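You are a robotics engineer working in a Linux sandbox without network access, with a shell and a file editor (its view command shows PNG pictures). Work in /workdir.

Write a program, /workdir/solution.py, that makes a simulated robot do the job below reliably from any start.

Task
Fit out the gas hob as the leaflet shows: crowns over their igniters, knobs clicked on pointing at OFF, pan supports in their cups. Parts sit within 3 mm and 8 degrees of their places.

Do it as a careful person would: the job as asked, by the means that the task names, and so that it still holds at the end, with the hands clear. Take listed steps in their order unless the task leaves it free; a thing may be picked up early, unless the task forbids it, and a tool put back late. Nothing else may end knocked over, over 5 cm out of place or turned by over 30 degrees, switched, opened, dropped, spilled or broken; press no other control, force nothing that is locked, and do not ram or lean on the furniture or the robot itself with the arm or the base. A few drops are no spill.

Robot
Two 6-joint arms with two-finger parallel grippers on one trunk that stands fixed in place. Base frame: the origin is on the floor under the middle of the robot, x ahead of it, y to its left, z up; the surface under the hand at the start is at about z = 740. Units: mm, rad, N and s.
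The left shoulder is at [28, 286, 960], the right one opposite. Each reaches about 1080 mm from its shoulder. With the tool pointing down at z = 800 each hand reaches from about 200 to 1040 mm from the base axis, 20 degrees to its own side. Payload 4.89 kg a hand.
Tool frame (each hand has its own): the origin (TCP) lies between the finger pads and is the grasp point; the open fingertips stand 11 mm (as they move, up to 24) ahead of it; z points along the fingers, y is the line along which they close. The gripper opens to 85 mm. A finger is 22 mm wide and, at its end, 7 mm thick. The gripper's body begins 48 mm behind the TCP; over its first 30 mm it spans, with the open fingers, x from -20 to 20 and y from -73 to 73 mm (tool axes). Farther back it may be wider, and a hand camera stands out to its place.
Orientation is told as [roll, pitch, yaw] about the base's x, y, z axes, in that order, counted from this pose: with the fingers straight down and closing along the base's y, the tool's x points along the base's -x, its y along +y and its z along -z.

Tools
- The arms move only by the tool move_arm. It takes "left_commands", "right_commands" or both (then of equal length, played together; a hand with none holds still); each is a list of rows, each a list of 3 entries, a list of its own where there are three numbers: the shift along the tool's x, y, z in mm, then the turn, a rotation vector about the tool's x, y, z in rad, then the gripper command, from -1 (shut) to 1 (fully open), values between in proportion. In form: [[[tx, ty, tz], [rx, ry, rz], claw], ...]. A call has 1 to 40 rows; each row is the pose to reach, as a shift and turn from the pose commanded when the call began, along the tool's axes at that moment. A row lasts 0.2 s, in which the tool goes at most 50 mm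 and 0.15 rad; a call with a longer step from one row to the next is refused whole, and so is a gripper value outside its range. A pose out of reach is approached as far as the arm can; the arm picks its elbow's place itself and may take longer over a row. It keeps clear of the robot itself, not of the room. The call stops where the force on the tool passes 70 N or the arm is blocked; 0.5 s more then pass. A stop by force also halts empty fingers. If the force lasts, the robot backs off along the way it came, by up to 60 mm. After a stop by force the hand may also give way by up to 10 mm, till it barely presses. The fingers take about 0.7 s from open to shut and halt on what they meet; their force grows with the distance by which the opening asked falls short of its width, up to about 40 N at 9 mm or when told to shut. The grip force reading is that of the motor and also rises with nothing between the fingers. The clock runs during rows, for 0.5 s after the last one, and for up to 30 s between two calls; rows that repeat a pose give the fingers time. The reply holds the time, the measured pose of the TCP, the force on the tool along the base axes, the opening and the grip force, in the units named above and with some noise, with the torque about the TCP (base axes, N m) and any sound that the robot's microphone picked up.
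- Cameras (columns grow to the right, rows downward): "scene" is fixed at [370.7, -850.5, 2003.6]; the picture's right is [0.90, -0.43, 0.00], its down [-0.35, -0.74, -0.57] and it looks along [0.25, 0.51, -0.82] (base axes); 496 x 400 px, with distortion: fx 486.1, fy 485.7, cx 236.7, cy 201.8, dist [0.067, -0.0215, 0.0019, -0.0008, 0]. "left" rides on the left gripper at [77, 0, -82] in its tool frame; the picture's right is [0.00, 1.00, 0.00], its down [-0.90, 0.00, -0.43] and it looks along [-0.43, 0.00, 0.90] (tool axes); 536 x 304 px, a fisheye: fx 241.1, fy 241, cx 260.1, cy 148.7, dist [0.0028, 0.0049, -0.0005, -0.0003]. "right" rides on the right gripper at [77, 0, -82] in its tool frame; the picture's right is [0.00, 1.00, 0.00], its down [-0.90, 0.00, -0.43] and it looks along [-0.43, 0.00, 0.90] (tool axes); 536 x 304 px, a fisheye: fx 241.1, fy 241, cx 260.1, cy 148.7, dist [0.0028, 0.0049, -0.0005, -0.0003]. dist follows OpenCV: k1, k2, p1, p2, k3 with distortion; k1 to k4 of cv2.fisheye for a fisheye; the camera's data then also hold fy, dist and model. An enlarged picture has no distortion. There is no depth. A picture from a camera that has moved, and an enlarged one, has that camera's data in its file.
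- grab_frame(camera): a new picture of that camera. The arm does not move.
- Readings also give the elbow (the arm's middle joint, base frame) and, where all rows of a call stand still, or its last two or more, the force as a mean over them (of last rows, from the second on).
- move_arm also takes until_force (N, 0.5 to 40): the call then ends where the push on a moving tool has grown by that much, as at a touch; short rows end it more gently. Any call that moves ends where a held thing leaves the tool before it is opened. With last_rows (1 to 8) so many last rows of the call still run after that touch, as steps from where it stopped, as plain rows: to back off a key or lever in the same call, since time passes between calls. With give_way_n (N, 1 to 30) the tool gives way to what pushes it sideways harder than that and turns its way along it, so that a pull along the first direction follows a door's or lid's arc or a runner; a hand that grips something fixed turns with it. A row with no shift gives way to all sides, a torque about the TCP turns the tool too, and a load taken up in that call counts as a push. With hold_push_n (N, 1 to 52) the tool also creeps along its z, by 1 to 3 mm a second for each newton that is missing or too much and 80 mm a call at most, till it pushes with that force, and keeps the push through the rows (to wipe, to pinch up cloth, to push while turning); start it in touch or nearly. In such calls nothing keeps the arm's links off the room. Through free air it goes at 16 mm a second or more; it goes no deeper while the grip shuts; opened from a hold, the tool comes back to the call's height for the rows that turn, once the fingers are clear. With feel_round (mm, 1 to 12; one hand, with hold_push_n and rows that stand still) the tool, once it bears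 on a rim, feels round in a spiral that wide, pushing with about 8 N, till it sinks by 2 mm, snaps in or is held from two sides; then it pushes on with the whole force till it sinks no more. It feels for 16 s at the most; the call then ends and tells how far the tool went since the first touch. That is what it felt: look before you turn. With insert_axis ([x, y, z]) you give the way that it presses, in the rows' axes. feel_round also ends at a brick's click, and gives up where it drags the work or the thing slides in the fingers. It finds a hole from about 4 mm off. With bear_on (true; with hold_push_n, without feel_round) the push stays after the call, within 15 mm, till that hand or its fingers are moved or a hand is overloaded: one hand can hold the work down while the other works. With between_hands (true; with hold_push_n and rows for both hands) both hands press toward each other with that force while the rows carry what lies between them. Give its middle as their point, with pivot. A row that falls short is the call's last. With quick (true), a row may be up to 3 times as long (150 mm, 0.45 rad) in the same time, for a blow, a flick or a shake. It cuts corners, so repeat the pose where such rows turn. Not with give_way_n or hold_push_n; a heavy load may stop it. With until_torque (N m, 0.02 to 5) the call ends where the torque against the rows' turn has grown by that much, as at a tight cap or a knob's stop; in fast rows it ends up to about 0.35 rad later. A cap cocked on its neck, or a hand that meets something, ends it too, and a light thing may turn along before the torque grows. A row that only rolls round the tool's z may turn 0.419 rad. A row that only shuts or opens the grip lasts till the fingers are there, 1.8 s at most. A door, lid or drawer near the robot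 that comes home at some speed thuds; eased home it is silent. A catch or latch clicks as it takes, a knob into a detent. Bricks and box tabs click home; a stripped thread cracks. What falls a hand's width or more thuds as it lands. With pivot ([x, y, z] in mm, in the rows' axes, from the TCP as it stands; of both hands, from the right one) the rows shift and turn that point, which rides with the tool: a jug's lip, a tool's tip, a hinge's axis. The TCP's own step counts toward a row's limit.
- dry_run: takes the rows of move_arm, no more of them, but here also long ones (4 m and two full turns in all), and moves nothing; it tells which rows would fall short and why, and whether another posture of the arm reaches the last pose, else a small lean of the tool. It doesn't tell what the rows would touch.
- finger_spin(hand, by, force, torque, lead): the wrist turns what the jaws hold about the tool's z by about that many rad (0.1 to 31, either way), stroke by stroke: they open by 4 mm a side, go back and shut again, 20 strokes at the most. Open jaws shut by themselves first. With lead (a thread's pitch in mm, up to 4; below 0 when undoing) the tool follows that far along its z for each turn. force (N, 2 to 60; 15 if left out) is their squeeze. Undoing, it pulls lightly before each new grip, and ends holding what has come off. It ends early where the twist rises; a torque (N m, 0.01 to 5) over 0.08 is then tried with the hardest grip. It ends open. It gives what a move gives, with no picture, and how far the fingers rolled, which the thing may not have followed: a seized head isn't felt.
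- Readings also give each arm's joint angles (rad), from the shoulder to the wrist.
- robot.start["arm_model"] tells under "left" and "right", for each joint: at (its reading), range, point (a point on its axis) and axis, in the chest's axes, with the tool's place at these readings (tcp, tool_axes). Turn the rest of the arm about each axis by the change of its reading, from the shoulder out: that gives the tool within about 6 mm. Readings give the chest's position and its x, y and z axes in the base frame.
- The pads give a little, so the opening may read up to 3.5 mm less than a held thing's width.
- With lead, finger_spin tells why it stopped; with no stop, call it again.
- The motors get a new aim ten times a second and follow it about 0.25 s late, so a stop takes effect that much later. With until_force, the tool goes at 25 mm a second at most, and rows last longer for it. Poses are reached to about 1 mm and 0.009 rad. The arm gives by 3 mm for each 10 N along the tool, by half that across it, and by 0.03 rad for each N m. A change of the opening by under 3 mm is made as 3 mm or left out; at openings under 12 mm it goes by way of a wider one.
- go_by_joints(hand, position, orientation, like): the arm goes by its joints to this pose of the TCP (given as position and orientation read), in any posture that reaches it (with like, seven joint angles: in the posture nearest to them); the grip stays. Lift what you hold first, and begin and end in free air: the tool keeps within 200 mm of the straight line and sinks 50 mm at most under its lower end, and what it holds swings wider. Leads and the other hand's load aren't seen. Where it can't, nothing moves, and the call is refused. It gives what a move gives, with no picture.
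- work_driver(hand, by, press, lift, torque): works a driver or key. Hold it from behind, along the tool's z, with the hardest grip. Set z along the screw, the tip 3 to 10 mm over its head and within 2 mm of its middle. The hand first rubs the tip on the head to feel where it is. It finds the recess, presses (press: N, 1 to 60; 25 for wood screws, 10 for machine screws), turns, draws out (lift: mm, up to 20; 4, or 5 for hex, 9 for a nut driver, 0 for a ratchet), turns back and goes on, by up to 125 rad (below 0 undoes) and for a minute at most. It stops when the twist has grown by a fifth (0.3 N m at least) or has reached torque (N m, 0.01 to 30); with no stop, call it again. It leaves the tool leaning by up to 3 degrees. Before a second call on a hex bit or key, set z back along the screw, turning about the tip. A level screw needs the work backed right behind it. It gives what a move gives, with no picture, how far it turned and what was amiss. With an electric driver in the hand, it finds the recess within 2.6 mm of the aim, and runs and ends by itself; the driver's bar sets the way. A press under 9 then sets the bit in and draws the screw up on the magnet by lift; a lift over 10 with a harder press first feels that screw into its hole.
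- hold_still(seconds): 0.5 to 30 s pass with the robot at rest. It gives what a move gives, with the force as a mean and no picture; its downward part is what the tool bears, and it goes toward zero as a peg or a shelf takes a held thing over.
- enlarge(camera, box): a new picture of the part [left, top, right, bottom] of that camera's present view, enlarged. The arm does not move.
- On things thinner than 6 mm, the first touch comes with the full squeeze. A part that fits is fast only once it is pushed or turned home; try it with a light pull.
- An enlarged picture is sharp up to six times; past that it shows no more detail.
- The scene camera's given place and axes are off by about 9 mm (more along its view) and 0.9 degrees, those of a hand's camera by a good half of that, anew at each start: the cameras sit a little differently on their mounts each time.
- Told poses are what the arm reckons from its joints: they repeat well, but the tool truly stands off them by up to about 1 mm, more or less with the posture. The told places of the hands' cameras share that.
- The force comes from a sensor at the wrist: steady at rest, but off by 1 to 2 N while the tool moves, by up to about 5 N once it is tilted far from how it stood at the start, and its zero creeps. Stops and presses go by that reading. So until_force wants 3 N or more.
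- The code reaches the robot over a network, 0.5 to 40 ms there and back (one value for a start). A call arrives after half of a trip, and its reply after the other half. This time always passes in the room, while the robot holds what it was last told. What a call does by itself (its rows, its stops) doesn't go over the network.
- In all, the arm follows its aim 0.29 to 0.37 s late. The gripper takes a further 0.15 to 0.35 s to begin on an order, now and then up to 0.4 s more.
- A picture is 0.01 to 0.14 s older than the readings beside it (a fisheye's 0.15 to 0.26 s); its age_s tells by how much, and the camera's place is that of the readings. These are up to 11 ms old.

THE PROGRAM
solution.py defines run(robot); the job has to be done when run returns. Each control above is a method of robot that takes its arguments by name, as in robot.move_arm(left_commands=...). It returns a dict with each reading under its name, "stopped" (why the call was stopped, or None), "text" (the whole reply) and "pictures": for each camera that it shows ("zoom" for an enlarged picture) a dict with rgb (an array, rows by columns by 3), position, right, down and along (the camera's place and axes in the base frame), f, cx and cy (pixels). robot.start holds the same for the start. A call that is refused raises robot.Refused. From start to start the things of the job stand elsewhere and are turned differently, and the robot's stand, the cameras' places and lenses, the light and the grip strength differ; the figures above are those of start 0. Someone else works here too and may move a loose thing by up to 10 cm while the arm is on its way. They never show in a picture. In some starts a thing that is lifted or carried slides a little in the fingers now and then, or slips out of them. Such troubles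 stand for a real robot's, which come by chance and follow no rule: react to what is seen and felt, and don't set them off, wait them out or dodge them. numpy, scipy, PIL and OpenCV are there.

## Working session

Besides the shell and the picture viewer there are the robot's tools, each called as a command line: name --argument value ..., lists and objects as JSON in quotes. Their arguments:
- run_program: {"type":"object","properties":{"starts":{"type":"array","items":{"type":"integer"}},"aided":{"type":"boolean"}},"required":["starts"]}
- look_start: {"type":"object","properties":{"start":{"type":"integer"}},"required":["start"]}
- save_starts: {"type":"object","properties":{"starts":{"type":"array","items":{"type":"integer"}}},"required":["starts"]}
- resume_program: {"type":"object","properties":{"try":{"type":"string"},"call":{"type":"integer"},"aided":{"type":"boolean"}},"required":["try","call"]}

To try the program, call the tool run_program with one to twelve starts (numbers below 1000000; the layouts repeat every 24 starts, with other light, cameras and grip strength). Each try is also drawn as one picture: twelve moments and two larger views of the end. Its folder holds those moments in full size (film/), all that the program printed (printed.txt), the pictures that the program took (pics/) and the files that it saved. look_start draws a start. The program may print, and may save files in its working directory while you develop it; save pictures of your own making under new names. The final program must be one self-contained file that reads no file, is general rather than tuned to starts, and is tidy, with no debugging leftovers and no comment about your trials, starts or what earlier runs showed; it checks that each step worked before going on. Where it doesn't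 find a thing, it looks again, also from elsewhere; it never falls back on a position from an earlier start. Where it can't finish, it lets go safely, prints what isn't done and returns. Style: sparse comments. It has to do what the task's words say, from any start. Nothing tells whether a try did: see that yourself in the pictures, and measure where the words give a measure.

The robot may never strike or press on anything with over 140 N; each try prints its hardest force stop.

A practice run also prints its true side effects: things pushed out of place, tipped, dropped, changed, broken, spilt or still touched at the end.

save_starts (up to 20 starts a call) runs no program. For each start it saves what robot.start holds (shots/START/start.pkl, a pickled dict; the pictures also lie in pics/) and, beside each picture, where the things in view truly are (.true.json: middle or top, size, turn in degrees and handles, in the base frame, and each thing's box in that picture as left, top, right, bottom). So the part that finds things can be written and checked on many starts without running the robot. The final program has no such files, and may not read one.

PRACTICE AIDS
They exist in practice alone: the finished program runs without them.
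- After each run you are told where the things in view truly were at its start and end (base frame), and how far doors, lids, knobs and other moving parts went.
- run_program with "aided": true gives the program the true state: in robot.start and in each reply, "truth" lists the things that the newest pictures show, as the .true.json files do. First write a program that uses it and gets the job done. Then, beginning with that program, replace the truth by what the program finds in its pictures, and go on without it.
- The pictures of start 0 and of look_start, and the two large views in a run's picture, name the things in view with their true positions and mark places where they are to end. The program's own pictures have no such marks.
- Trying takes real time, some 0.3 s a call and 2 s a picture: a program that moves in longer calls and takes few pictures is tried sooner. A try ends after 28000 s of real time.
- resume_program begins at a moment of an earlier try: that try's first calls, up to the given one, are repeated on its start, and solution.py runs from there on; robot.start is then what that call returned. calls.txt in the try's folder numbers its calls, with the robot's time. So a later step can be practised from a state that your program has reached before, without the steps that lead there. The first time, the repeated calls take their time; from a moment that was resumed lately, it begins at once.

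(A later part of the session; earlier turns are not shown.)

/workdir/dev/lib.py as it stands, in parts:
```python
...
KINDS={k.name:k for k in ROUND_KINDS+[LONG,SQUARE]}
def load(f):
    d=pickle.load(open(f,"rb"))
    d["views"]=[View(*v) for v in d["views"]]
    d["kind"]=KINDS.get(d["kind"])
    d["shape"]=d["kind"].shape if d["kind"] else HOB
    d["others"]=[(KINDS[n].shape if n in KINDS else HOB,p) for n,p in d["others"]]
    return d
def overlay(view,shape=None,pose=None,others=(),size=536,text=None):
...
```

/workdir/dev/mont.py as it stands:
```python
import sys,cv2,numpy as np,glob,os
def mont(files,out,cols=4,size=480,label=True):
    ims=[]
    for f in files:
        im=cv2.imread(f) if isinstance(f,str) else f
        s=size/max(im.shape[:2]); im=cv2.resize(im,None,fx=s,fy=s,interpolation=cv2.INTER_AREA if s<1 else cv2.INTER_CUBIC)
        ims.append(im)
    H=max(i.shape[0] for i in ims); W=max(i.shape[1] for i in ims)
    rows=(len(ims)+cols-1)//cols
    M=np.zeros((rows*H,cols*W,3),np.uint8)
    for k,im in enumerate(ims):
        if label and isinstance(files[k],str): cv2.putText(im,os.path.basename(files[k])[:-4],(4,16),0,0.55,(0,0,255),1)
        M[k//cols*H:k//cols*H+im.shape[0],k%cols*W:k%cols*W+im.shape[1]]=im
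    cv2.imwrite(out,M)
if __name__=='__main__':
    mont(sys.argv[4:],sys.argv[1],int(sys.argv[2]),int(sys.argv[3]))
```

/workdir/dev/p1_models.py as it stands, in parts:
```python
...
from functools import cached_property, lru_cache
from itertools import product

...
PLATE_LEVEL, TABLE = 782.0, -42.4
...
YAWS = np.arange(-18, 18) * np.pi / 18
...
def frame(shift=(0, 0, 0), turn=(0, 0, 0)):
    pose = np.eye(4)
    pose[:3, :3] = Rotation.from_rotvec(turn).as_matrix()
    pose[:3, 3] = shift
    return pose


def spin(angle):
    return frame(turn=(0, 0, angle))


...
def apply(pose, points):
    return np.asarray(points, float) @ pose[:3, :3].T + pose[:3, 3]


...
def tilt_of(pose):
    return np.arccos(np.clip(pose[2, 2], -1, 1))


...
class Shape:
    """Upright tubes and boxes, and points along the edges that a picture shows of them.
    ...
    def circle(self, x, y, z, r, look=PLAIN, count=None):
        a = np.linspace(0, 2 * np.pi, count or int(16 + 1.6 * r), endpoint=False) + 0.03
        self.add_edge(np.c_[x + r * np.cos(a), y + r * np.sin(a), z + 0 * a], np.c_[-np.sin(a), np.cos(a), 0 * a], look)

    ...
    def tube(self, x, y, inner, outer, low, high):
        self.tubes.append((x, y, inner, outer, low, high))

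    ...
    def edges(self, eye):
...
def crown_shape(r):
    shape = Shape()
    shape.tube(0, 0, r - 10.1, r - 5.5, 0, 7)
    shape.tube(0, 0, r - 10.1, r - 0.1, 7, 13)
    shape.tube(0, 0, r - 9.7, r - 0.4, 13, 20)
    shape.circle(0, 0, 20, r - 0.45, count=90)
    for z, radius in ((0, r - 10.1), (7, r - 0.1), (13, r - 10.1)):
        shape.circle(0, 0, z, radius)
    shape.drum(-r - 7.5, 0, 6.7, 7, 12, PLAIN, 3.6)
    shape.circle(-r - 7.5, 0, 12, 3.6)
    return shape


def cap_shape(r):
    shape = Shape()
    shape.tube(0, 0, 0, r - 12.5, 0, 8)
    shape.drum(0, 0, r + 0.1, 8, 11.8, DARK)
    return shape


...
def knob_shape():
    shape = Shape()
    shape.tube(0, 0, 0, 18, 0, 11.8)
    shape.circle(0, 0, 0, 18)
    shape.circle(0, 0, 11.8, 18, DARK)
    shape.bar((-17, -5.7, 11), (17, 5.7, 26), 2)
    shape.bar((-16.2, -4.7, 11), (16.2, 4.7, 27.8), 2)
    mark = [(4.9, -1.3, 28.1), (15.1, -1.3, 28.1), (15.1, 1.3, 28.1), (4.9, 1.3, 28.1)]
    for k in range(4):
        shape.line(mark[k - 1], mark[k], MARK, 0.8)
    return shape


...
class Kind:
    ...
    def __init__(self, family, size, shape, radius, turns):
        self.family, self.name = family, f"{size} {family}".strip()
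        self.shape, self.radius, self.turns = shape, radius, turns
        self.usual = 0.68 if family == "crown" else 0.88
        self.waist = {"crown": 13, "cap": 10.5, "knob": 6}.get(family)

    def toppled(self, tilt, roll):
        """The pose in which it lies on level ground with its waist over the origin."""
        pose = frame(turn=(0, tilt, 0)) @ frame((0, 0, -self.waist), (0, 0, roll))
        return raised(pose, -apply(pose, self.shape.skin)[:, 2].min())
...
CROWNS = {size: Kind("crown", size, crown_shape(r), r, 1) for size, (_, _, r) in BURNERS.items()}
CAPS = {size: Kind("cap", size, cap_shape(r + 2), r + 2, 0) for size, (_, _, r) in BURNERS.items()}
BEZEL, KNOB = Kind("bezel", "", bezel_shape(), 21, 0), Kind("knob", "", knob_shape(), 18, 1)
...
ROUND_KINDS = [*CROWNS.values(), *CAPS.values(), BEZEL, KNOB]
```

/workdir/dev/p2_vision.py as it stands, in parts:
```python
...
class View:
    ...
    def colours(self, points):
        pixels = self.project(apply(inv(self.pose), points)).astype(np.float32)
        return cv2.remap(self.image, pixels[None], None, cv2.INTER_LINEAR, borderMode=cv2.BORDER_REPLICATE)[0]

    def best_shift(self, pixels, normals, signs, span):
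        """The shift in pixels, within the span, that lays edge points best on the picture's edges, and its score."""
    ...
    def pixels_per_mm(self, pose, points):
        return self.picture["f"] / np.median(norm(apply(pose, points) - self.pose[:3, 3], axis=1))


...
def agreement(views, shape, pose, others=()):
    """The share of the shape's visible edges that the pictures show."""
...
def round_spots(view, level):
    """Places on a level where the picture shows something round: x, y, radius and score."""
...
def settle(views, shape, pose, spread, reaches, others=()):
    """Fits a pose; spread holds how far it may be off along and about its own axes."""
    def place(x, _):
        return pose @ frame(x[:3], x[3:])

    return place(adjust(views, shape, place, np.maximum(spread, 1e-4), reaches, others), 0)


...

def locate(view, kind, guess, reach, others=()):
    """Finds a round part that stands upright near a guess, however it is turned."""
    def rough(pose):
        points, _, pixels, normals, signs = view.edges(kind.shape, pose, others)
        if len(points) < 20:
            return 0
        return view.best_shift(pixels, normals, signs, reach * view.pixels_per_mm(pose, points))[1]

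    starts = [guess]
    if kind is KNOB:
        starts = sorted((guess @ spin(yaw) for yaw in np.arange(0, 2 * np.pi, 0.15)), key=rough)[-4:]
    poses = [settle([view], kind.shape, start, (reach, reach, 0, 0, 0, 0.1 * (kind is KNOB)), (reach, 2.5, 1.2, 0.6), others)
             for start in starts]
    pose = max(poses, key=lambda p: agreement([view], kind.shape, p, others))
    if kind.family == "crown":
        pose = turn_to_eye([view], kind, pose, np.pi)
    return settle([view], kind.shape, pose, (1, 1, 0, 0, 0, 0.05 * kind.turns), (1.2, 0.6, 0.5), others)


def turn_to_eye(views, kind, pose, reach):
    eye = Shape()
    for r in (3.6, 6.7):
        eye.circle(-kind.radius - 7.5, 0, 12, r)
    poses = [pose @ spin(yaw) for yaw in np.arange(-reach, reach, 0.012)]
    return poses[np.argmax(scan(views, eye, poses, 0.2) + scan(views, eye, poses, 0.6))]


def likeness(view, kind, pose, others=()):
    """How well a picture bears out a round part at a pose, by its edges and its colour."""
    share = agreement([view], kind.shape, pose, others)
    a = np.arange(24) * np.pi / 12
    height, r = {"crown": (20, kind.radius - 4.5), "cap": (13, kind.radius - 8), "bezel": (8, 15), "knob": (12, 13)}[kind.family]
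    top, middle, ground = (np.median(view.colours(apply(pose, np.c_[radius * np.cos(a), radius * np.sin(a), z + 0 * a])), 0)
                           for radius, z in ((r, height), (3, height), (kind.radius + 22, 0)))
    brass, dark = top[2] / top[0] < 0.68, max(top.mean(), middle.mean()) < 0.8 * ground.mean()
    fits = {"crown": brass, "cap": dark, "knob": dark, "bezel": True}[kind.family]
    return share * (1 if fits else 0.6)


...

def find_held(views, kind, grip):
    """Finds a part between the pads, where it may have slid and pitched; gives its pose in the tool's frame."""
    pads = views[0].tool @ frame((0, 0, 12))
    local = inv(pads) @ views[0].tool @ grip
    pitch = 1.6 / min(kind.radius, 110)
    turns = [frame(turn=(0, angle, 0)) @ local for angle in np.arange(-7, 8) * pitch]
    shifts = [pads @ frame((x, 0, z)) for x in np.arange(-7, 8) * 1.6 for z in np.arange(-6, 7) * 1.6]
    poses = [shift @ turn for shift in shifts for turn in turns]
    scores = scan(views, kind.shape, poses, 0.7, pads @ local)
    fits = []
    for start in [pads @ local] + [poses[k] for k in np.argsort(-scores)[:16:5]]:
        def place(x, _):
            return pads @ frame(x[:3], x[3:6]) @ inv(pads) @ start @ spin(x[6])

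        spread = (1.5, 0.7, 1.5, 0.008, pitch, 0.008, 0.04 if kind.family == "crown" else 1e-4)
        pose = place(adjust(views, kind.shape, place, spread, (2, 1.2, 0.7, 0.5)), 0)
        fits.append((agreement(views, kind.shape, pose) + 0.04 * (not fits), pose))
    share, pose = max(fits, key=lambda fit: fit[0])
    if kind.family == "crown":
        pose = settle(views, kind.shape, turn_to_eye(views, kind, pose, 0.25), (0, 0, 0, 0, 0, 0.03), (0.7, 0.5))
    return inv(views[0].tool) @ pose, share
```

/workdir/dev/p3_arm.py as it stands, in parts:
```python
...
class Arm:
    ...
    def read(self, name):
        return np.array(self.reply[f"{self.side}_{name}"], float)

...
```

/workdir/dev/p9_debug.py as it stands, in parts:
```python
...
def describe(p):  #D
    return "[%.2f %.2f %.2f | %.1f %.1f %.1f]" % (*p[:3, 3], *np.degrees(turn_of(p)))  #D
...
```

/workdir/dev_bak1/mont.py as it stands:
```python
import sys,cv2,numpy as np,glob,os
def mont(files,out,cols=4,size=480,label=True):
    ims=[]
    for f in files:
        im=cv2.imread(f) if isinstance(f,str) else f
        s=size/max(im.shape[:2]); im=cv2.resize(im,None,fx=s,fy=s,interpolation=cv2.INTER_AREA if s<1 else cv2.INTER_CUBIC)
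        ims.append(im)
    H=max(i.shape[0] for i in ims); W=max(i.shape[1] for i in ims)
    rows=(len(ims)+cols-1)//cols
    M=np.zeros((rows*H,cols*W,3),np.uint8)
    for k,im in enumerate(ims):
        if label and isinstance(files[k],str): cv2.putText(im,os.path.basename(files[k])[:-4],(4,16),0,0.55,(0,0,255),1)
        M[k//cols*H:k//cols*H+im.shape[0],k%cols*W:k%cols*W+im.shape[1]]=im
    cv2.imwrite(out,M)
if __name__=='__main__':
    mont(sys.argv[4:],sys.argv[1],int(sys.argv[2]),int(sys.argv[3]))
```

View /workdir/v/a.png

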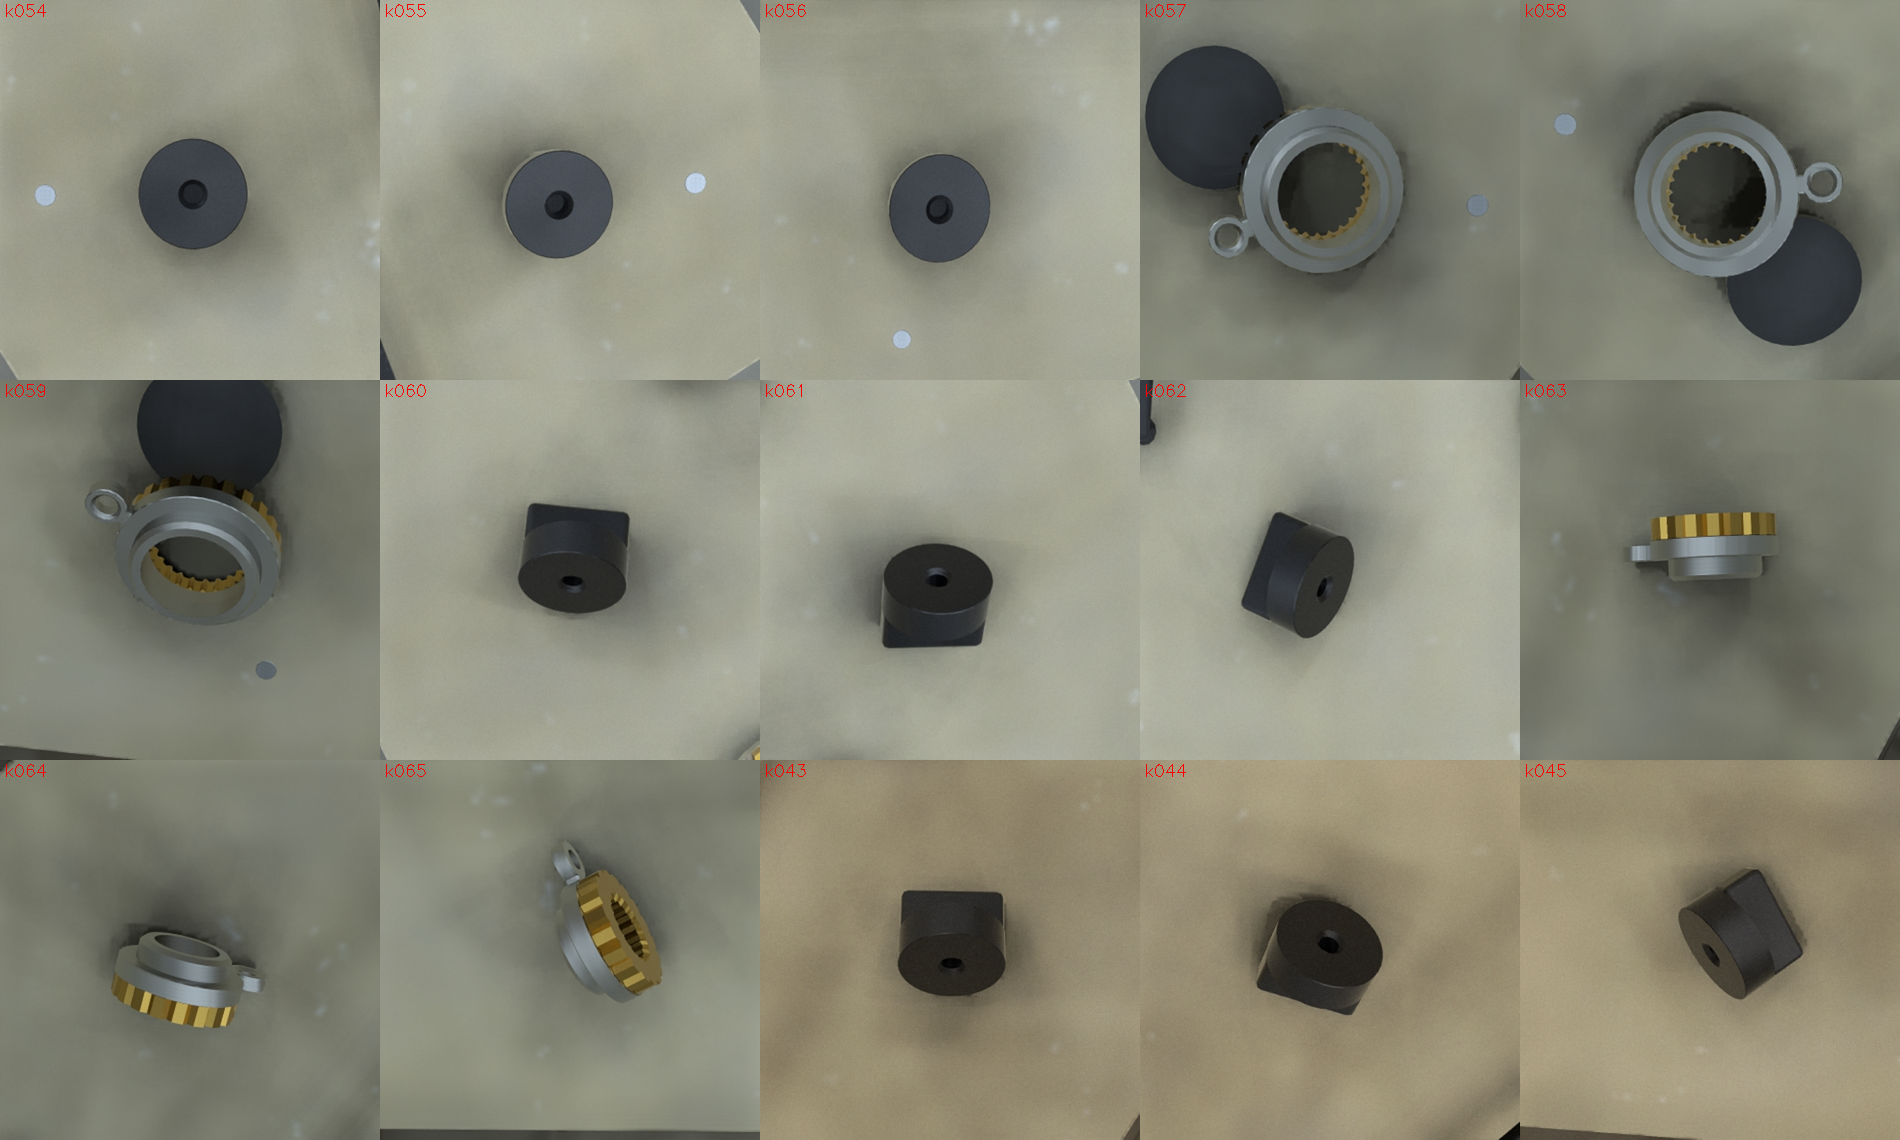

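```bash
cd /workdir; python3 - <<'E'
def sub(f, a, b):
    s=open(f).read(); assert s.count(a)==1,(a,s.count(a)); open(f,"w").write(s.replace(a,b))
p1,p2,p3,p4,p5=[f"dev/{n}" for n in ("p1_models.py","p2_vision.py","p3_arm.py","p4_plan.py","p5_job.py")]
sub(p1,'''    for z, radius in ((0, r - 10.1), (7, r - 0.1), (13, r - 10.1)):
''','''    for z, radius in ((0, r - 10.1), (0, r - 6.5), (7, r - 0.1), (13, r - 10.1)):
''')
sub(p1,'''    shape.circle(-r - 7.5, 0, 12, 3.6)
''','''    for z in (7, 12):
        shape.circle(-r - 7.5, 0, z, 3.6)
''')
sub(p1,'''    shape.circle(0, 0, 0, 18)
''','''    shape.circle(0, 0, 0, 18)
    shape.circle(0, 0, 0, 4.6, count=36)
''')
sub(p1,'''        self.waist = {"crown": 13, "cap": 10.5, "knob": 6}.get(family)

    def toppled(self, tilt, roll):
        """The pose in which it lies on level ground with its waist over the origin."""
''','''        self.waist = {"crown": 13, "cap": 10.5, "bezel": 4, "knob": 6}.get(family)

    @cached_property
    def rests(self):
        """The ways in which it may lie after a fall, as poses with its waist over the origin."""
        side = [(np.pi / 2, roll) for roll in YAWS[::3]]
        ways = {"crown": [(np.pi, 0)] + side, "cap": [(np.pi, 0)], "knob": [(np.pi, 0), (2.2, np.pi / 2)] + side[:6]}
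        return [self.toppled(*way) for way in [(0, 0)] + ways.get(self.family, [])]

    def toppled(self, tilt, roll):
''')
sub(p2,'''    """Fits a pose; spread holds how far it may be off along and about its own axes."""
    def place(x, _):
        return pose @ frame(x[:3], x[3:])
''','''    """Fits a pose; spread holds how far it may be off along and about the base's axes."""
    def place(x, _):
        return frame(pose[:3, 3] + x[:3], x[3:]) @ frame(-pose[:3, 3]) @ pose
''')
sub(p2,'''def locate(view, kind, guess, reach, others=()):
    """Finds a round part that stands upright near a guess, however it is turned."""
    def rough(pose):
        points, _, pixels, normals, signs = view.edges(kind.shape, pose, others)
        if len(points) < 20:
            return 0
        return view.best_shift(pixels, normals, signs, reach * view.pixels_per_mm(pose, points))[1]

    starts = [guess]
    if kind is KNOB:
        starts = sorted((guess @ spin(yaw) for yaw in np.arange(0, 2 * np.pi, 0.15)), key=rough)[-4:]
    poses = [settle([view], kind.shape, start, (reach, reach, 0, 0, 0, 0.1 * (kind is KNOB)), (reach, 2.5, 1.2, 0.6), others)
             for start in starts]
    pose = max(poses, key=lambda p: agreement([view], kind.shape, p, others))
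    if kind.family == "crown":
        pose = turn_to_eye([view], kind, pose, np.pi)
    return settle([view], kind.shape, pose, (1, 1, 0, 0, 0, 0.05 * kind.turns), (1.2, 0.6, 0.5), others)
''','''def locate(view, kind, starts, reach, tilt=0.0):
    """Finds a round part near the likeliest of some poses; with tilt, it may also lean and lie higher."""
    def rough(pose):
        points, _, pixels, normals, signs = view.edges(kind.shape, pose)
        if len(points) < 20:
            return 0
        return view.best_shift(pixels, normals, signs, reach * view.pixels_per_mm(pose, points))[1]

    loose = 40 * tilt, tilt, tilt
    reaches = (reach, 2.5, 2.5, 2.5, 1.2, 1.2, 0.6) if tilt else (reach, 2.5, 1.2, 0.6)
    poses = [settle([view], kind.shape, start, (reach, reach, *loose, 0.1 * (len(starts) > 1)), reaches)
             for start in sorted(starts, key=rough)[-4:]]
    pose = max(poses, key=lambda p: agreement([view], kind.shape, p))
    if kind.family == "crown":
        pose = turn_to_eye([view], kind, pose, np.pi)
    return settle([view], kind.shape, pose, (1, 1, *np.divide(loose, 4), 0.05 * kind.turns), (1.2, 0.6, 0.5))
''')
sub(p2,'''        eye.circle(-kind.radius - 7.5, 0, 12, r)
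''','''        eye.circle(-kind.radius - 7.5, 0, 12 if apply(inv(pose), views[0].pose[:3, 3])[2] > 9 else 7, r)
''')
s=open(p2).read()
a=s.index("def likeness"); b=s.index("def find_held")
s=s[:a]+'''def likeness(view, kind, pose):
    """How well a picture bears out a round part at a pose, by its edges and its colour."""
    a = np.arange(24) * np.pi / 12
    height, r = {"crown": (20, kind.radius - 4.5), "cap": (13, kind.radius - 8), "bezel": (8, 15), "knob": (12, 13)}[kind.family]
    top, middle, ground = (np.median(view.colours(apply(pose, np.c_[radius * np.cos(a), radius * np.sin(a), z + 0 * a])), 0)
                           for radius, z in ((r, height), (3, height), (kind.radius + 22, 0)))
    brass, dark = top[2] / top[0] < 0.68, max(top.mean(), middle.mean()) < 0.8 * ground.mean()
    fits = {"crown": brass or tilt_of(pose) > 1, "cap": dark, "knob": dark, "bezel": True}[kind.family]
    return agreement([view], kind.shape, pose) * (1 if fits else 0.6)


def identify(view, guess, reach, fallen=None):
    """The likeness, kind and pose of the round part that an enlarged picture shows best near a guess.

    A part of the fallen kind may also be toppled, or rest on something.
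    """
    def turned(kind, rest):
        alike = kind is not KNOB and abs(rest[2, 2]) > 0.9
        return [guess @ spin(yaw) @ rest for yaw in ((0,) if alike else YAWS)]

    fits = [(0, kind, locate(view, kind, turned(kind, np.eye(4)), reach)) for kind in ROUND_KINDS]
    for _, rests in groupby(fallen.rests if fallen else (), lambda rest: round(rest[2, 2], 1)):
        starts = [start for rest in rests for start in turned(fallen, rest)]
        fits.append((0.03, fallen, locate(view, fallen, starts, reach)))
        pose = locate(view, fallen, starts, reach, 0.2)
        if apply(pose, fallen.shape.skin)[:, 2].min() > guess[2, 3] - 3:
            fits.append((0.12, fallen, pose))
    log("   fits", [(k.name[:9], round(tilt_of(p), 2), round(likeness(view, k, p) - d, 2)) for d, k, p in fits[8:]])  #D
    return max(((likeness(view, kind, pose) - doubt, kind, pose) for doubt, kind, pose in fits), key=lambda fit: fit[0])


'''+s[b:]
open(p2,"w").write(s)
sub(p1,"from itertools import product","from itertools import groupby, product")
E
cat > dev/t2.py <<'E'
exec(open("/workdir/dev/lib.py").read())
log=lambda *a: print("      ",*a)
ims=[]
fs=sorted(glob.glob("/workdir/runs/020*/k*_lying.pkl"))+sorted(glob.glob("/workdir/runs/018*/k*_lying.pkl"))[:2]
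fs+=[f for f in sorted(glob.glob("/workdir/runs/015_start9/k*_spot.pkl")) if norm(load(f)["pose"][:2,3]-(1123,-479))<15][:4]
for f in fs:
    d=load(f); v=d["views"][-1]
    if "guess" in d: guess,kind=d["guess"],CAPS["small"]
    else:
        kind=d["kind"]; c=apply(d["pose"],(0,0,kind.waist))
        sp=[s for s in round_spots(d["views"][0],d["level"]+TABLE+10) if np.hypot(s[0]-c[0],s[1]-c[1])<30]
        guess=frame((*(sp[0][:2] if sp else c[:2]+3),d["level"]+TABLE))
    t=time.time(); sh,k,p=identify(v,guess,10,kind)
    print(f[-14:],kind.name,"->",k.name,round(sh,2),describe(p),round(tilt_of(p),2),round(time.time()-t,1))
    ims.append(overlay(v,k.shape,p,size=320,text=os.path.basename(f)[:4]))
mont(ims,"/workdir/v/a.png",6,320)
E
python3 dev/t2.py | sed 's/np.float64//g' | cut -c1-230
```

```text
          fits [('knob', (0.0), 0.2), ('knob', (0.03), 0.55), ('knob', (3.14), 0.97), ('knob', (3.11), 0.88), ('knob', (2.2), 0.1), ('knob', (2.21), 0.05), ('knob', (1.57), 0.08), ('knob', (1.6), 0.3)]
k054_lying.pkl knob -> knob 0.97 [536.23 -544.37 768.07 | -76.1 163.1 -0.0] 3.14 2.1
          fits [('knob', (0.0), 0.37), ('knob', (0.11), 0.57), ('knob', (3.14), 0.8), ('knob', (3.03), 0.88), ('knob', (2.2), 0.21), ('knob', (2.96), 0.88), ('knob', (1.57), 0.31), ('knob', (1.61), 0.33)]
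k055_lying.pkl knob -> knob 0.88 [535.29 -543.81 767.27 | -60.0 -164.7 6.6] 3.03 2.0
          fits [('knob', (0.0), 0.31), ('knob', (0.09), 0.54), ('knob', (3.14), 0.87), ('knob', (3.09), 0.88), ('knob', (2.2), 0.26), ('knob', (2.97), 0.76), ('knob', (1.57), 0.28), ('knob', (1.58), 0.31)]
k056_lying.pkl knob -> knob 0.88 [535.48 -544.26 768.72 | 60.7 166.8 -3.0] 3.09 2.2
          fits [('medium cr', (0.0), 0.28), ('medium cr', (3.14), 0.27), ('medium cr', (1.57), 0.21)]
k057_lying.pkl medium crown -> medium crown 0.31 [536.86 572.97 740.06 | -0.0 0.0 149.5] 0.0 2.4
          fits [('medium cr', (0.0), 0.23), ('medium cr', (0.28), 0.31), ('medium cr', (3.14), 0.34), ('medium cr', (2.85), 0.61), ('medium cr', (1.57), 0.22)]
k058_lying.pkl medium crown -> medium crown 0.61 [536.71 575.55 764.80 | 49.5 166.6 -24.2] 2.85 2.5
          fits [('medium cr', (0.0), 0.12), ('medium cr', (3.14), 0.24), ('medium cr', (3.07), 0.2), ('medium cr', (1.57), 0.22), ('medium cr', (1.58), 0.1)]
k059_lying.pkl medium crown -> bezel 0.25 [538.54 576.66 740.06 | 0.0 -0.0 -0.0] 0.0 2.5
          fits [('knob', (0.0), 0.23), ('knob', (3.14), 0.21), ('knob', (2.2), 0.67), ('knob', (1.57), 0.37), ('knob', (1.54), 0.45)]
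k060_lying.pkl knob -> knob 0.67 [677.47 -547.78 761.77 | 70.8 -121.5 -61.8] 2.2 2.2
          fits [('knob', (0.0), 0.23), ('knob', (3.14), 0.28), ('knob', (3.08), 0.18), ('knob', (2.2), 0.64), ('knob', (1.57), 0.3), ('knob', (1.48), 0.25)]
k061_lying.pkl knob -> knob 0.64 [676.47 -547.20 761.77 | 70.9 -121.4 -61.8] 2.2 2.3
          fits [('knob', (0.0), 0.19), ('knob', (3.14), 0.15), ('knob', (2.2), 0.6), ('knob', (1.57), 0.49), ('knob', (1.5), 0.56)]
k062_lying.pkl knob -> knob 0.6 [677.30 -547.93 761.77 | 70.3 -121.9 -62.1] 2.2 2.3
          fits [('small cro', (0.0), 0.07), ('small cro', (0.01), -0.01), ('small cro', (3.14), 0.15), ('small cro', (3.13), 0.04), ('small cro', (1.57), 0.83), ('small cro', (1.58), 0.77)]
k063_lying.pkl small crown -> small crown 0.83 [682.67 584.14 760.95 | -22.2 -94.4 65.0] 1.57 2.4
          fits [('small cro', (0.0), 0.06), ('small cro', (0.05), -0.02), ('small cro', (3.14), 0.09), ('small cro', (3.11), -0.02), ('small cro', (1.57), 0.69), ('small cro', (1.57), 0.6)]
k064_lying.pkl small crown -> small crown 0.69 [683.03 583.57 760.95 | -26.8 -94.2 69.2] 1.57 2.4
          fits [('small cro', (0.0), 0.02), ('small cro', (0.04), -0.04), ('small cro', (3.14), 0.12), ('small cro', (3.11), 0.02), ('small cro', (1.57), 0.35)]
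k065_lying.pkl small crown -> small crown 0.35 [665.01 575.20 760.95 | 80.2 81.3 110.2] 1.57 2.6
          fits [('knob', (0.0), 0.22), ('knob', (3.14), 0.22), ('knob', (2.2), 0.73), ('knob', (1.57), 0.35), ('knob', (1.6), 0.5)]
k043_lying.pkl knob -> knob 0.73 [584.16 578.67 761.37 | 112.3 -64.7 -32.9] 2.2 2.2
          fits [('knob', (0.0), 0.27), ('knob', (3.14), 0.27), ('knob', (2.86), 0.34), ('knob', (2.2), 0.78), ('knob', (2.18), 0.72), ('knob', (1.57), 0.34)]
k044_lying.pkl knob -> knob 0.78 [584.02 577.92 761.37 | 112.3 -64.7 -32.9] 2.2 2.3
          fits [('small cap', (0.0), 0.6), ('small cap', (3.14), 0.78), ('small cap', (3.12), 0.78)]
/k040_spot.pkl small cap -> small cap 0.78 [1129.25 -482.70 752.68 | 0.0 180.0 -0.0] 3.14 0.5
          fits [('small cap', (0.0), 0.41), ('small cap', (3.14), 0.82), ('small cap', (3.13), 0.73)]
/k042_spot.pkl small cap -> small cap 0.82 [1128.13 -482.03 752.68 | 0.0 180.0 -0.0] 3.14 0.5
          fits [('small cap', (0.0), 0.48), ('small cap', (3.14), 0.9), ('small cap', (3.13), 0.8)]
/k044_spot.pkl small cap -> small cap 0.9 [1127.94 -482.44 752.68 | 0.0 180.0 -0.0] 3.14 0.5
          fits [('small cap', (0.0), 0.35), ('small cap', (3.14), 0.84), ('small cap', (3.06), 0.85)]
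/k046_spot.pkl small cap -> small cap 0.85 [1129.75 -481.76 752.97 | -0.0 -175.4 -1.9] 3.06 0.5
```

View /workdir/v/a.png

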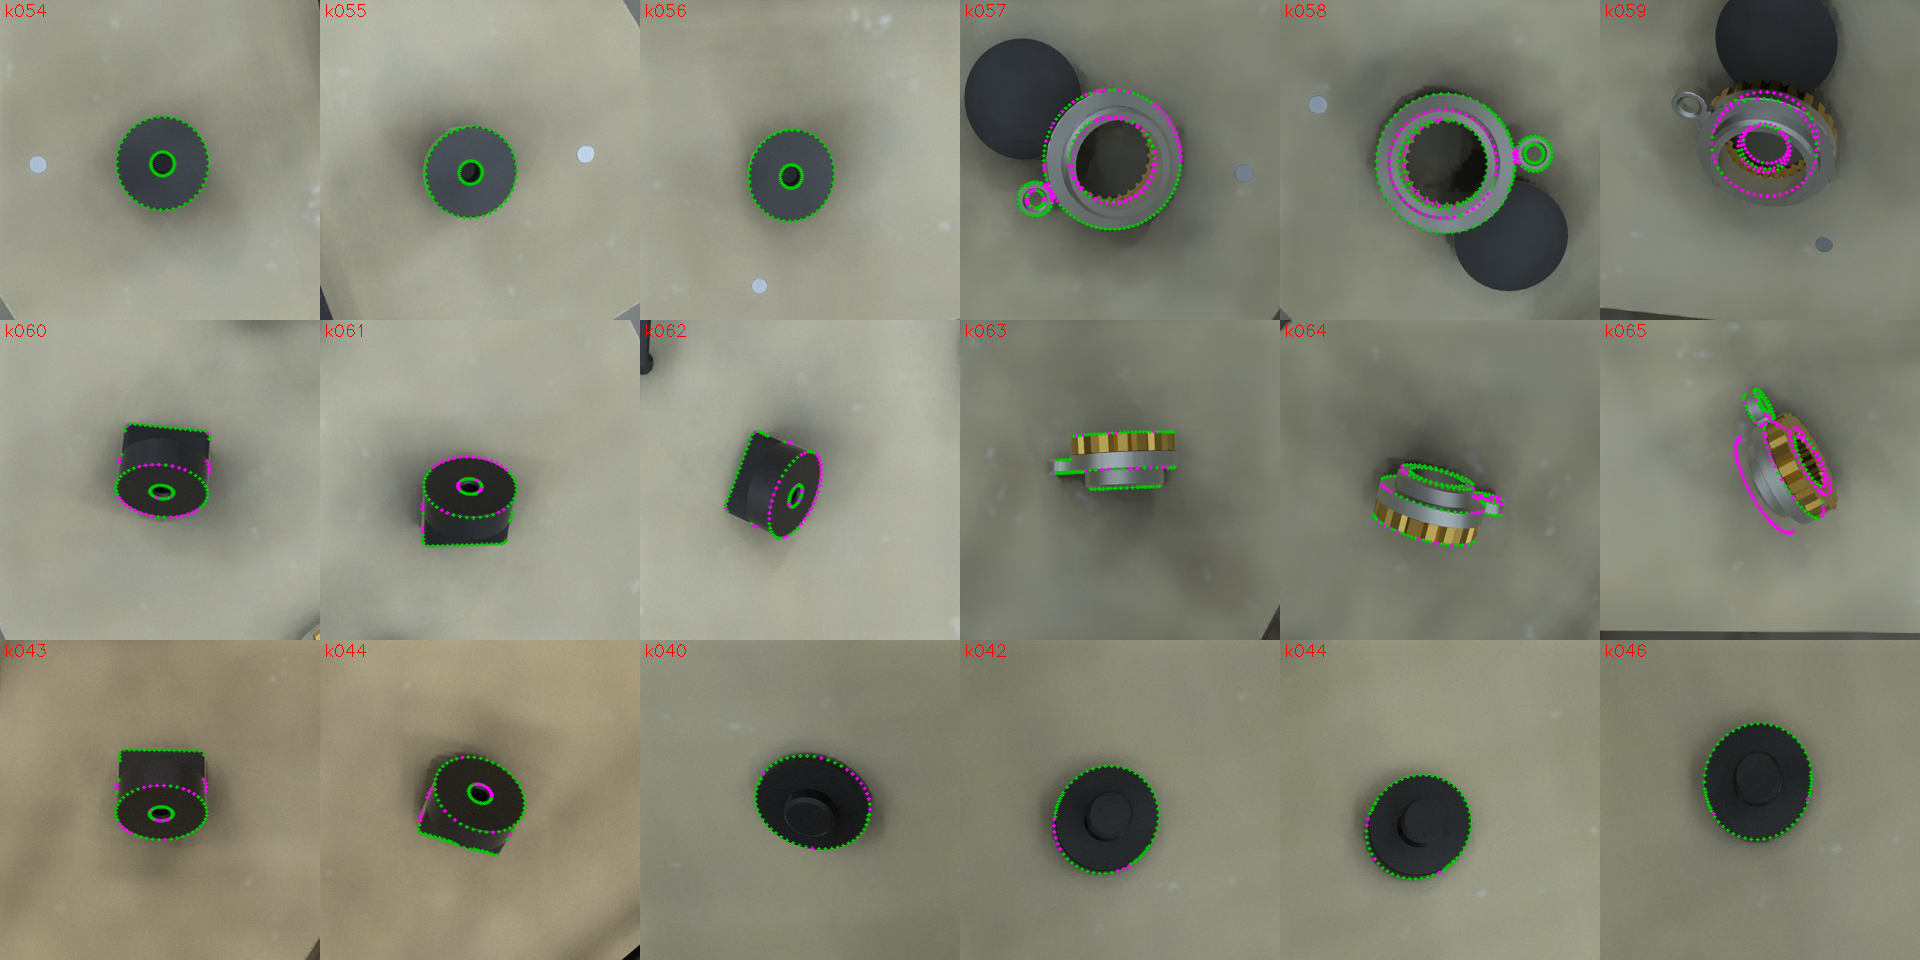

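```bash
cd /workdir; python3 - <<'E'
def sub(f, a, b):
    s=open(f).read(); assert s.count(a)==1,(a,s.count(a)); open(f,"w").write(s.replace(a,b))
sub("dev/p1_models.py",'''    shape.tube(0, 0, 0, r - 12.5, 0, 8)
''','''    shape.tube(0, 0, 0, r - 12.5, 0, 8)
    shape.tube(0, 0, 0, 5, 8, 14)
''')
E
cat > dev/t1.py <<'E'
exec(open("/workdir/dev/lib.py").read())
log=lambda *a: None
for run,ks in (("020",(60,61,62)),("018",(43,44,45))):
    ds=[load(glob.glob(f"/workdir/runs/{run}*/k{k:03d}_*")[0]) for k in ks]
    vs=[d["views"][1] for d in ds]
    p=settle(vs,KNOB.shape,ds[0]["pose"],(4,4,3,.2,.2,.1),(3,2.5,2,2,1,1,.5,.5))
    print(tilt_of(p),agreement(vs,KNOB.shape,p),apply(p,KNOB.shape.skin)[:,2].min()-ds[0]["level"]-TABLE)
ds=[load(glob.glob(f"/workdir/runs/020*/k{k:03d}_*")[0]) for k in (57,58,59)]
vs=[d["views"][1] for d in ds]; K=CROWNS["medium"]
p=frame((536.71,575.55,764.80),np.radians([49.5,166.6,-24.2]))
p=settle(vs,K.shape,p,(4,4,3,.2,.2,.1),(3,2.5,2,2,1,1,.5,.5)); print(describe(p),tilt_of(p),agreement(vs,K.shape,p))
for z in (0,0.5,1,1.5,7):
    row=[]
    for dr in np.arange(-11,-4,0.5):
        s=Shape(); s.tubes=K.shape.tubes[1:]; s.circle(0,0,z,27+dr); row.append(agreement(vs,s,p))
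    print(z,np.round(row,2))
E
python3 dev/t1.py
```

```text
2.181724061341658 0.5080314185837269 2.201746815018531
2.181892083569878 0.7231469465188336 0.7368400039214507
[536.76 576.38 767.16 | 49.7 166.9 -25.4] 2.843740646301713 0.625663386308557
0 [0.06 0.34 0.84 0.07 0.   0.   0.   0.38 0.68 0.16 0.34 0.33 0.28 0.19]
0.5 [0.06 0.44 0.76 0.13 0.02 0.   0.03 0.43 0.62 0.11 0.36 0.41 0.29 0.15]
1 [0.15 0.42 0.62 0.16 0.06 0.01 0.1  0.37 0.57 0.11 0.33 0.56 0.28 0.1 ]
1.5 [0.2  0.29 0.51 0.14 0.06 0.1  0.11 0.31 0.53 0.13 0.3  0.59 0.22 0.12]
7 [0.25 0.23 0.27 0.29 0.19 0.17 0.13 0.17 0.3  0.34 0.2  0.5  0.27 0.09]
```

```bash
cd /workdir; sed -i 's/(0, r - 6.5), (7/(0, r - 7), (7/; s/(2.2, np.pi \/ 2)/(2.18, np.pi \/ 2)/' dev/p1_models.py; nproc; cat > dev/t3.py <<'E'
exec(open("/workdir/dev/lib.py").read())
log=lambda *a: None
import random
from multiprocessing import Pool
cv2.setNumThreads(1)
items=[]
for d in sorted(glob.glob("/workdir/runs/01[45]_*")):
    L=open(d+"/log.txt").read().split("\n")
    for a,b in zip(L,L[1:]):
        if a.endswith(" spot") and b.startswith("spot"):
            w=b.split(); i=next(k for k in range(4,len(w)) if w[k][0].isdigit()); name=" ".join(w[4:i]); sh=float(w[i])
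            items.append((f"{d}/k{a.split()[0][1:]}_spot.pkl",name,sh))
neg=[i for i in items if i[2]<KINDS[i[1]].usual*0.75]; pos=[i for i in items if i not in neg]
random.seed(1); random.shuffle(pos)
print(len(neg),len(pos))
def f(item):
    d=load(item[0]); v=d["views"][0]; out=[]
    for kind in ([KNOB,CAPS["small"],CROWNS["small"],CROWNS["medium"],CROWNS["large"],BEZEL] if item in neg else {KINDS[item[1]],KNOB,CAPS["small"],CROWNS["small"]}):
        sh,k,p=identify(v,d["guess"],10,kind)
        if item in neg and sh>0.55*k.usual or item not in neg and (k.name!=item[1] or tilt_of(p)>0 or sh<item[2]-0.07): out.append((k.name,round(sh,2),round(tilt_of(p),2),round(p[2,3]-d["guess"][2,3])))
    return item,out,d["guess"][:3,3]
with Pool(8) as P:
    for item,out,g in P.imap(f,neg+pos[:90]):
        if out: print(item[0][14:-9],item[1],item[2],"NEG" if item in neg else "POS",g.round(),set(out))
E
time OMP_NUM_THREADS=1 OPENBLAS_NUM_THREADS=1 python3 dev/t3.py | sed 's/np.float64//g' | cut -c1-220
```

```text
2
Still running in the background as job /tmp/bash_jobs.1000/7f186acf25bd (pid 5697).
```

```bash
cat /tmp/bash_jobs.1000/7f186acf25bd/stdout /tmp/bash_jobs.1000/7f186acf25bd/stderr | head -70
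```

```text
2
46 249
014_start4/k051 medium cap 0.213 NEG [369.  25. 740.] {('small crown', 0.55, (1.57), 35), ('medium crown', 0.5, (1.57), 41), ('large crown', 0.43, (1.57), 47)}
014_start4/k059 knob 0.226 NEG [ 431. -145.  740.] {('medium crown', 0.52, (1.57), 37), ('small crown', 0.56, (1.57), 31), ('large crown', 0.57, (1.57), 33)}
015_start14/k014 small crown 0.379 NEG [ 730. -421.  741.] {('small crown', 0.4, (0.0), 0)}
015_start16/k011 medium crown 0.423 NEG [ 719. -431.  741.] {('medium crown', 0.41, (3.14), 20), ('medium crown', 0.41, (0.0), 0)}
015_start16/k015 medium crown 0.401 NEG [ 712. -431.  741.] {('medium crown', 0.39, (0.0), 0)}
015_start16/k020 small crown 0.398 NEG [ 847. -305.  741.] {('small crown', 0.38, (0.0), 0), ('small crown', 0.4, (3.14), 20)}
015_start16/k022 bezel 0.419 NEG [ 845. -308.  741.] {('small crown', 0.43, (3.14), 20)}
015_start16/k025 small crown 0.383 NEG [ 845. -303.  741.] {('small crown', 0.38, (0.0), 0), ('medium crown', 0.44, (1.49), 42)}
015_start16/k049 medium crown 0.432 NEG [ 718. -432.  741.] {('medium crown', 0.41, (0.0), 0)}
015_start16/k051 medium crown 0.423 NEG [ 711. -431.  741.] {('medium crown', 0.41, (0.0), 0)}
015_start16/k052 small crown 0.388 NEG [ 847. -305.  741.] {('small crown', 0.37, (0.0), 0)}
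015_start16/k054 small crown 0.383 NEG [ 845. -308.  741.] {('small crown', 0.39, (0.0), 0), ('small crown', 0.41, (3.14), 20)}
015_start16/k056 small crown 0.4 NEG [ 841. -303.  741.] {('small crown', 0.39, (0.0), 0), ('medium crown', 0.42, (1.48), 39)}
015_start16/k069 small cap 0.28 NEG [428. 260. 740.] {('medium crown', 0.41, (1.57), 41), ('small crown', 0.38, (1.57), 35)}
015_start16/k079 medium cap 0.15 NEG [1040.  104.  740.] {('large crown', 0.55, (1.57), 68)}
015_start16/k084 bezel 0.422 NEG [ 846. -308.  741.] {('small crown', 0.44, (3.14), 20)}
015_start16/k086 small crown 0.397 NEG [ 841. -303.  741.] {('small crown', 0.39, (0.0), 0)}
015_start16/k090 large cap 0.215 NEG [ 410. -287.  741.] {('large crown', 0.37, (1.56), 43), ('small crown', 0.45, (1.57), 31), ('medium crown', 0.46, (1.57), 27)}
015_start9/k040 small cap 0.632 NEG [1122. -480.  741.] {('small cap', 0.63, (0.0), 0), ('small cap', 0.81, (3.14), 14)}
015_start9/k042 small cap 0.437 NEG [1127. -478.  741.] {('small cap', 0.79, (3.14), 14)}
015_start9/k044 small cap 0.507 NEG [1127. -479.  741.] {('small cap', 0.87, (3.14), 14), ('small cap', 0.51, (0.0), 0)}
015_start9/k046 small cap 0.382 NEG [1128. -481.  741.] {('small cap', 0.85, (3.06), 12)}
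014_start6/k016 large cap 0.841 POS [ 890. -319.  741.] {('large cap', 0.84, (0.0), 0), ('large cap', 0.87, (3.1), 19)}
015_start19/k043 small crown 0.795 POS [ 751. -246.  741.] {('small crown', 0.8, (0.0), 0)}
014_start12/k007 knob 0.909 POS [718. 948. 739.] {('knob', 0.91, (0.0), 0)}
015_start18/k020 small cap 0.914 POS [ 851. -375.  740.] {('small cap', 0.91, (0.0), 0)}
015_start14/k008 knob 0.933 POS [1000.  237.  739.] {('knob', 0.93, (0.0), 0)}
015_start7/k034 large cap 0.889 POS [ 978. -386.  740.] {('large cap', 0.89, (0.0), 0)}
014_start3/k017 large cap 0.835 POS [ 877. -355.  740.] {('large cap', 0.84, (0.0), 0)}
015_start9/k013 bezel 0.855 POS [ 820. -382.  741.] {('bezel', 0.85, (0.0), 0)}
014_start12/k012 large crown 0.687 POS [ 523. -111.  739.] {('large crown', 0.68, (0.0), 0)}
014_start4/k004 knob 0.875 POS [867. 603. 740.] {('knob', 0.85, (0.0), 0)}
015_start15/k008 knob 0.944 POS [971. 278. 740.] {('knob', 0.94, (0.0), 0)}
015_start11/k018 bezel 0.851 POS [ 884. -235.  741.] {('bezel', 0.85, (0.0), 0)}
015_start19/k028 medium crown 0.746 POS [ 750. -337.  741.] {('medium crown', 0.76, (0.0), 0)}
015_start16/k018 small cap 0.95 POS [ 916. -362.  741.] {('small cap', 0.95, (0.0), 0)}
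015_start14/k006 knob 0.905 POS [974. 310. 739.] {('knob', 0.9, (0.0), 0)}
015_start15/k014 medium crown 0.705 POS [ 803. -456.  742.] {('medium crown', 0.68, (0.0), 0)}
015_start15/k061 small cap 0.774 POS [ 952. -299.  742.] {('small cap', 0.77, (0.0), 0)}
015_start8/k006 knob 0.932 POS [964. 543. 740.] {('knob', 0.93, (0.0), 0)}
015_start10/k015 bezel 0.843 POS [ 867. -348.  740.] {('bezel', 0.84, (0.0), 0)}
015_start13/k017 medium cap 0.884 POS [ 915. -533.  741.] {('medium cap', 0.88, (0.0), 0)}
015_start19/k019 medium cap 0.851 POS [ 880. -387.  741.] {('medium cap', 0.85, (0.0), 0)}
015_start19/k011 large crown 0.643 POS [ 591. -514.  741.] {('large crown', 0.64, (0.0), 0)}
015_start11/k011 bezel 0.915 POS [ 624. -442.  741.] {('bezel', 0.91, (0.0), 0)}
015_start19/k007 knob 0.929 POS [945. 385. 740.] {('knob', 0.93, (0.0), 0)}
014_start3/k021 bezel 0.892 POS [1069. -341.  740.] {('bezel', 0.89, (0.0), 0)}
014_start12/k013 small cap 0.862 POS [680.  80. 739.] {('small cap', 0.86, (0.0), 0)}
015_start10/k006 knob 0.881 POS [906. 416. 740.] {('knob', 0.88, (0.0), 0)}
015_start7/k016 large cap 0.899 POS [1011. -499.  740.] {('large cap', 0.9, (0.0), 0)}
015_start18/k013 small crown 0.69 POS [ 761. -376.  740.] {('small crown', 0.66, (0.0), 0)}
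015_start8/k016 small cap 0.9 POS [ 891. -292.  741.] {('small cap', 0.9, (0.0), 0)}
015_start15/k016 bezel 0.816 POS [ 842. -307.  742.] {('bezel', 0.82, (0.0), 0)}
014_start6/k076 knob 0.936 POS [955. 454. 740.] {('knob', 0.94, (0.0), 0)}
015_start18/k015 bezel 0.889 POS [ 857. -459.  740.] {('bezel', 0.89, (0.0), 0)}
015_start17/k014 medium cap 0.962 POS [ 849. -458.  741.] {('medium cap', 0.96, (0.0), 0)}
015_start18/k012 large cap 0.936 POS [ 824. -591.  740.] {('large cap', 0.94, (0.0), 0)}
015_start8/k007 knob 0.944 POS [871. 364. 740.] {('knob', 0.94, (0.0), 0)}
015_start19/k039 small crown 0.817 POS [ 751. -246.  741.] {('small crown', 0.82, (0.0), 0)}
014_start4/k018 small crown 0.644 POS [ 728. -165.  740.] {('small crown', 0.61, (0.0), 0)}
014_start3/k005 knob 0.929 POS [937. 366. 740.] {('knob', 0.93, (0.0), 0)}
015_start10/k011 small cap 0.826 POS [ 546. -544.  740.] {('small cap', 0.85, (3.08), 18), ('small cap', 0.83, (0.0), 0)}
015_start10/k008 knob 0.972 POS [1043.  300.  740.] {('knob', 0.97, (0.0), 0)}
015_start7/k019 small cap 0.847 POS [ 846. -206.  740.] {('small cap', 0.85, (0.0), 0)}
015_start7/k018 bezel 0.814 POS [ 921. -238.  740.] {('bezel', 0.81, (0.0), 0)}
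015_start13/k012 small crown 0.66 POS [ 698. -288.  741.] {('small crown', 0.63, (0.0), 0)}
015_start17/k018 large cap 0.834 POS [ 876. -558.  741.] {('large cap', 0.83, (0.0), 0)}
014_start5/k016 small cap 0.949 POS [1002. -501.  741.] {('small cap', 0.95, (0.0), 0)}
```

```bash
cd /workdir; grep -v "^   #.* \(held\|sight\)" runs/015_start16/log.txt | grep -B1 "^spot" | grep -v "^--" | paste - - | cut -c1-110 | head -40; cat > dev/t1.py <<'E'
exec(open("/workdir/dev/lib.py").read())
ims=[]
for r,k in (("015_start16",11),("015_start16",15),("015_start16",20),("015_start16",22),("015_start16",25),("015_start14",14),("015_start16",49),("015_start16",52)):
    d=load(glob.glob(f"/workdir/runs/{r}/k{k:03d}_*")[0]); ims.append(overlay(d["views"][0],d["shape"],d["pose"],size=400,text=str(k)))
mont(ims,"/workdir/v/a.png",4,400)
E
python3 dev/t1.py
```

```text
   #005 spot	spot 901 343 0.741 knob 0.897 [900.95 343.31 739.96] 26
   #006 spot	spot 999 386 0.73 knob 0.946 [998.88 387.44 739.96] 93
   #007 spot	spot 823 242 0.57 knob 0.913 [824.   238.27 739.96] 156
   #011 spot	spot 719 -431 0.846 medium crown 0.423 [ 715.41 -432.34  741.18] -65
   #012 spot	spot 756 -554 0.772 large crown 0.711 [ 752.46 -550.93  741.18] -122
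   #013 spot	spot 845 -563 0.488 bezel 0.823 [ 852.17 -564.51  741.18] 0
   #015 spot	spot 712 -431 0.914 medium crown 0.401 [ 714.88 -432.46  741.18] -65
   #016 spot	spot 1000 -521 0.894 bezel 0.924 [1002.46 -520.38  741.18] 0
   #017 spot	spot 826 -398 0.868 large cap 0.8 [ 826.79 -397.45  741.18] 0
   #018 spot	spot 916 -362 0.865 small cap 0.95 [ 917.14 -360.79  741.18] 0
   #019 spot	spot 919 -450 0.853 medium cap 0.875 [ 920.42 -449.25  741.18] 0
   #020 spot	spot 847 -305 0.792 small crown 0.398 [ 846.31 -309.66  741.18] -20
   #022 spot	spot 845 -308 0.844 bezel 0.419 [ 846.2  -308.3   741.18] 0
   #023 spot	spot 1031 -362 0.834 bezel 0.931 [1035.78 -361.68  741.18] 0
   #025 spot	spot 845 -303 0.539 small crown 0.383 [ 845.19 -309.5   741.18] -20
   #032 spot	spot 945 172 0.425 medium cap 0.09 [948.04 175.01 782.36] 0
   #036 spot	spot 428 258 0.409 small cap 0.253 [425.13 254.65 739.96] 0
   #040 spot	spot 854 78 0.724 small cap 0.352 [853.66  76.02 782.36] 0
   #041 spot	spot 945 171 0.408 knob 0.099 [936.   173.1  782.36] 163
   #044 spot	spot 677 74 0.585 knob 0.239 [680.95  73.71 782.36] 112
   #045 spot	spot 846 72 0.489 small cap 0.295 [853.04  74.01 782.36] 0
   #047 spot	spot 852 73 0.576 small cap 0.422 [851.93  74.3  782.36] 0
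   #049 spot	spot 718 -432 0.798 medium crown 0.432 [ 715.2  -432.67  741.18] -65
   #051 spot	spot 711 -431 0.913 medium crown 0.423 [ 714.76 -432.26  741.18] -65
   #052 spot	spot 847 -305 0.838 small crown 0.388 [ 846.17 -309.43  741.18] -20
   #054 spot	spot 845 -308 0.85 small crown 0.383 [ 846.16 -309.43  741.18] -20
   #056 spot	spot 841 -303 0.601 small crown 0.4 [ 845.01 -309.22  741.18] -20
   #058 spot	spot 720 -436 0.744 medium crown 0.696 [ 715.63 -432.95  741.18] -65
   #065 spot	spot 944 171 0.401 knob 0.103 [937.11 173.26 782.36] 120
   #069 spot	spot 428 260 0.419 small cap 0.28 [424.94 254.65 739.96] 0
   #070 spot	spot 819 428 0.363 large crown 0.063 [819.17 428.77 739.96] -142
   #074 spot	spot 946 171 0.403 medium cap 0.096 [950.42 169.3  782.36] 0
   #077 spot	spot 676 72 0.552 knob 0.24 [680.64  73.7  782.36] -120
   #079 spot	spot 1040 104 0.366 medium cap 0.15 [1046.64   90.01  739.96] 0
   #082 spot	spot 846 -305 0.781 bezel 0.393 [ 847.2  -306.47  741.18] 0
   #084 spot	spot 846 -308 0.833 bezel 0.422 [ 846.26 -308.17  741.18] 0
   #086 spot	spot 841 -303 0.602 small crown 0.397 [ 845.02 -309.19  741.18] -20
   #089 spot	spot 847 -313 0.503 small crown 0.681 [ 846.52 -309.65  741.18] -20
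   #090 spot	spot 410 -287 0.435 large cap 0.215 [ 404.35 -284.97  741.18] 0
```

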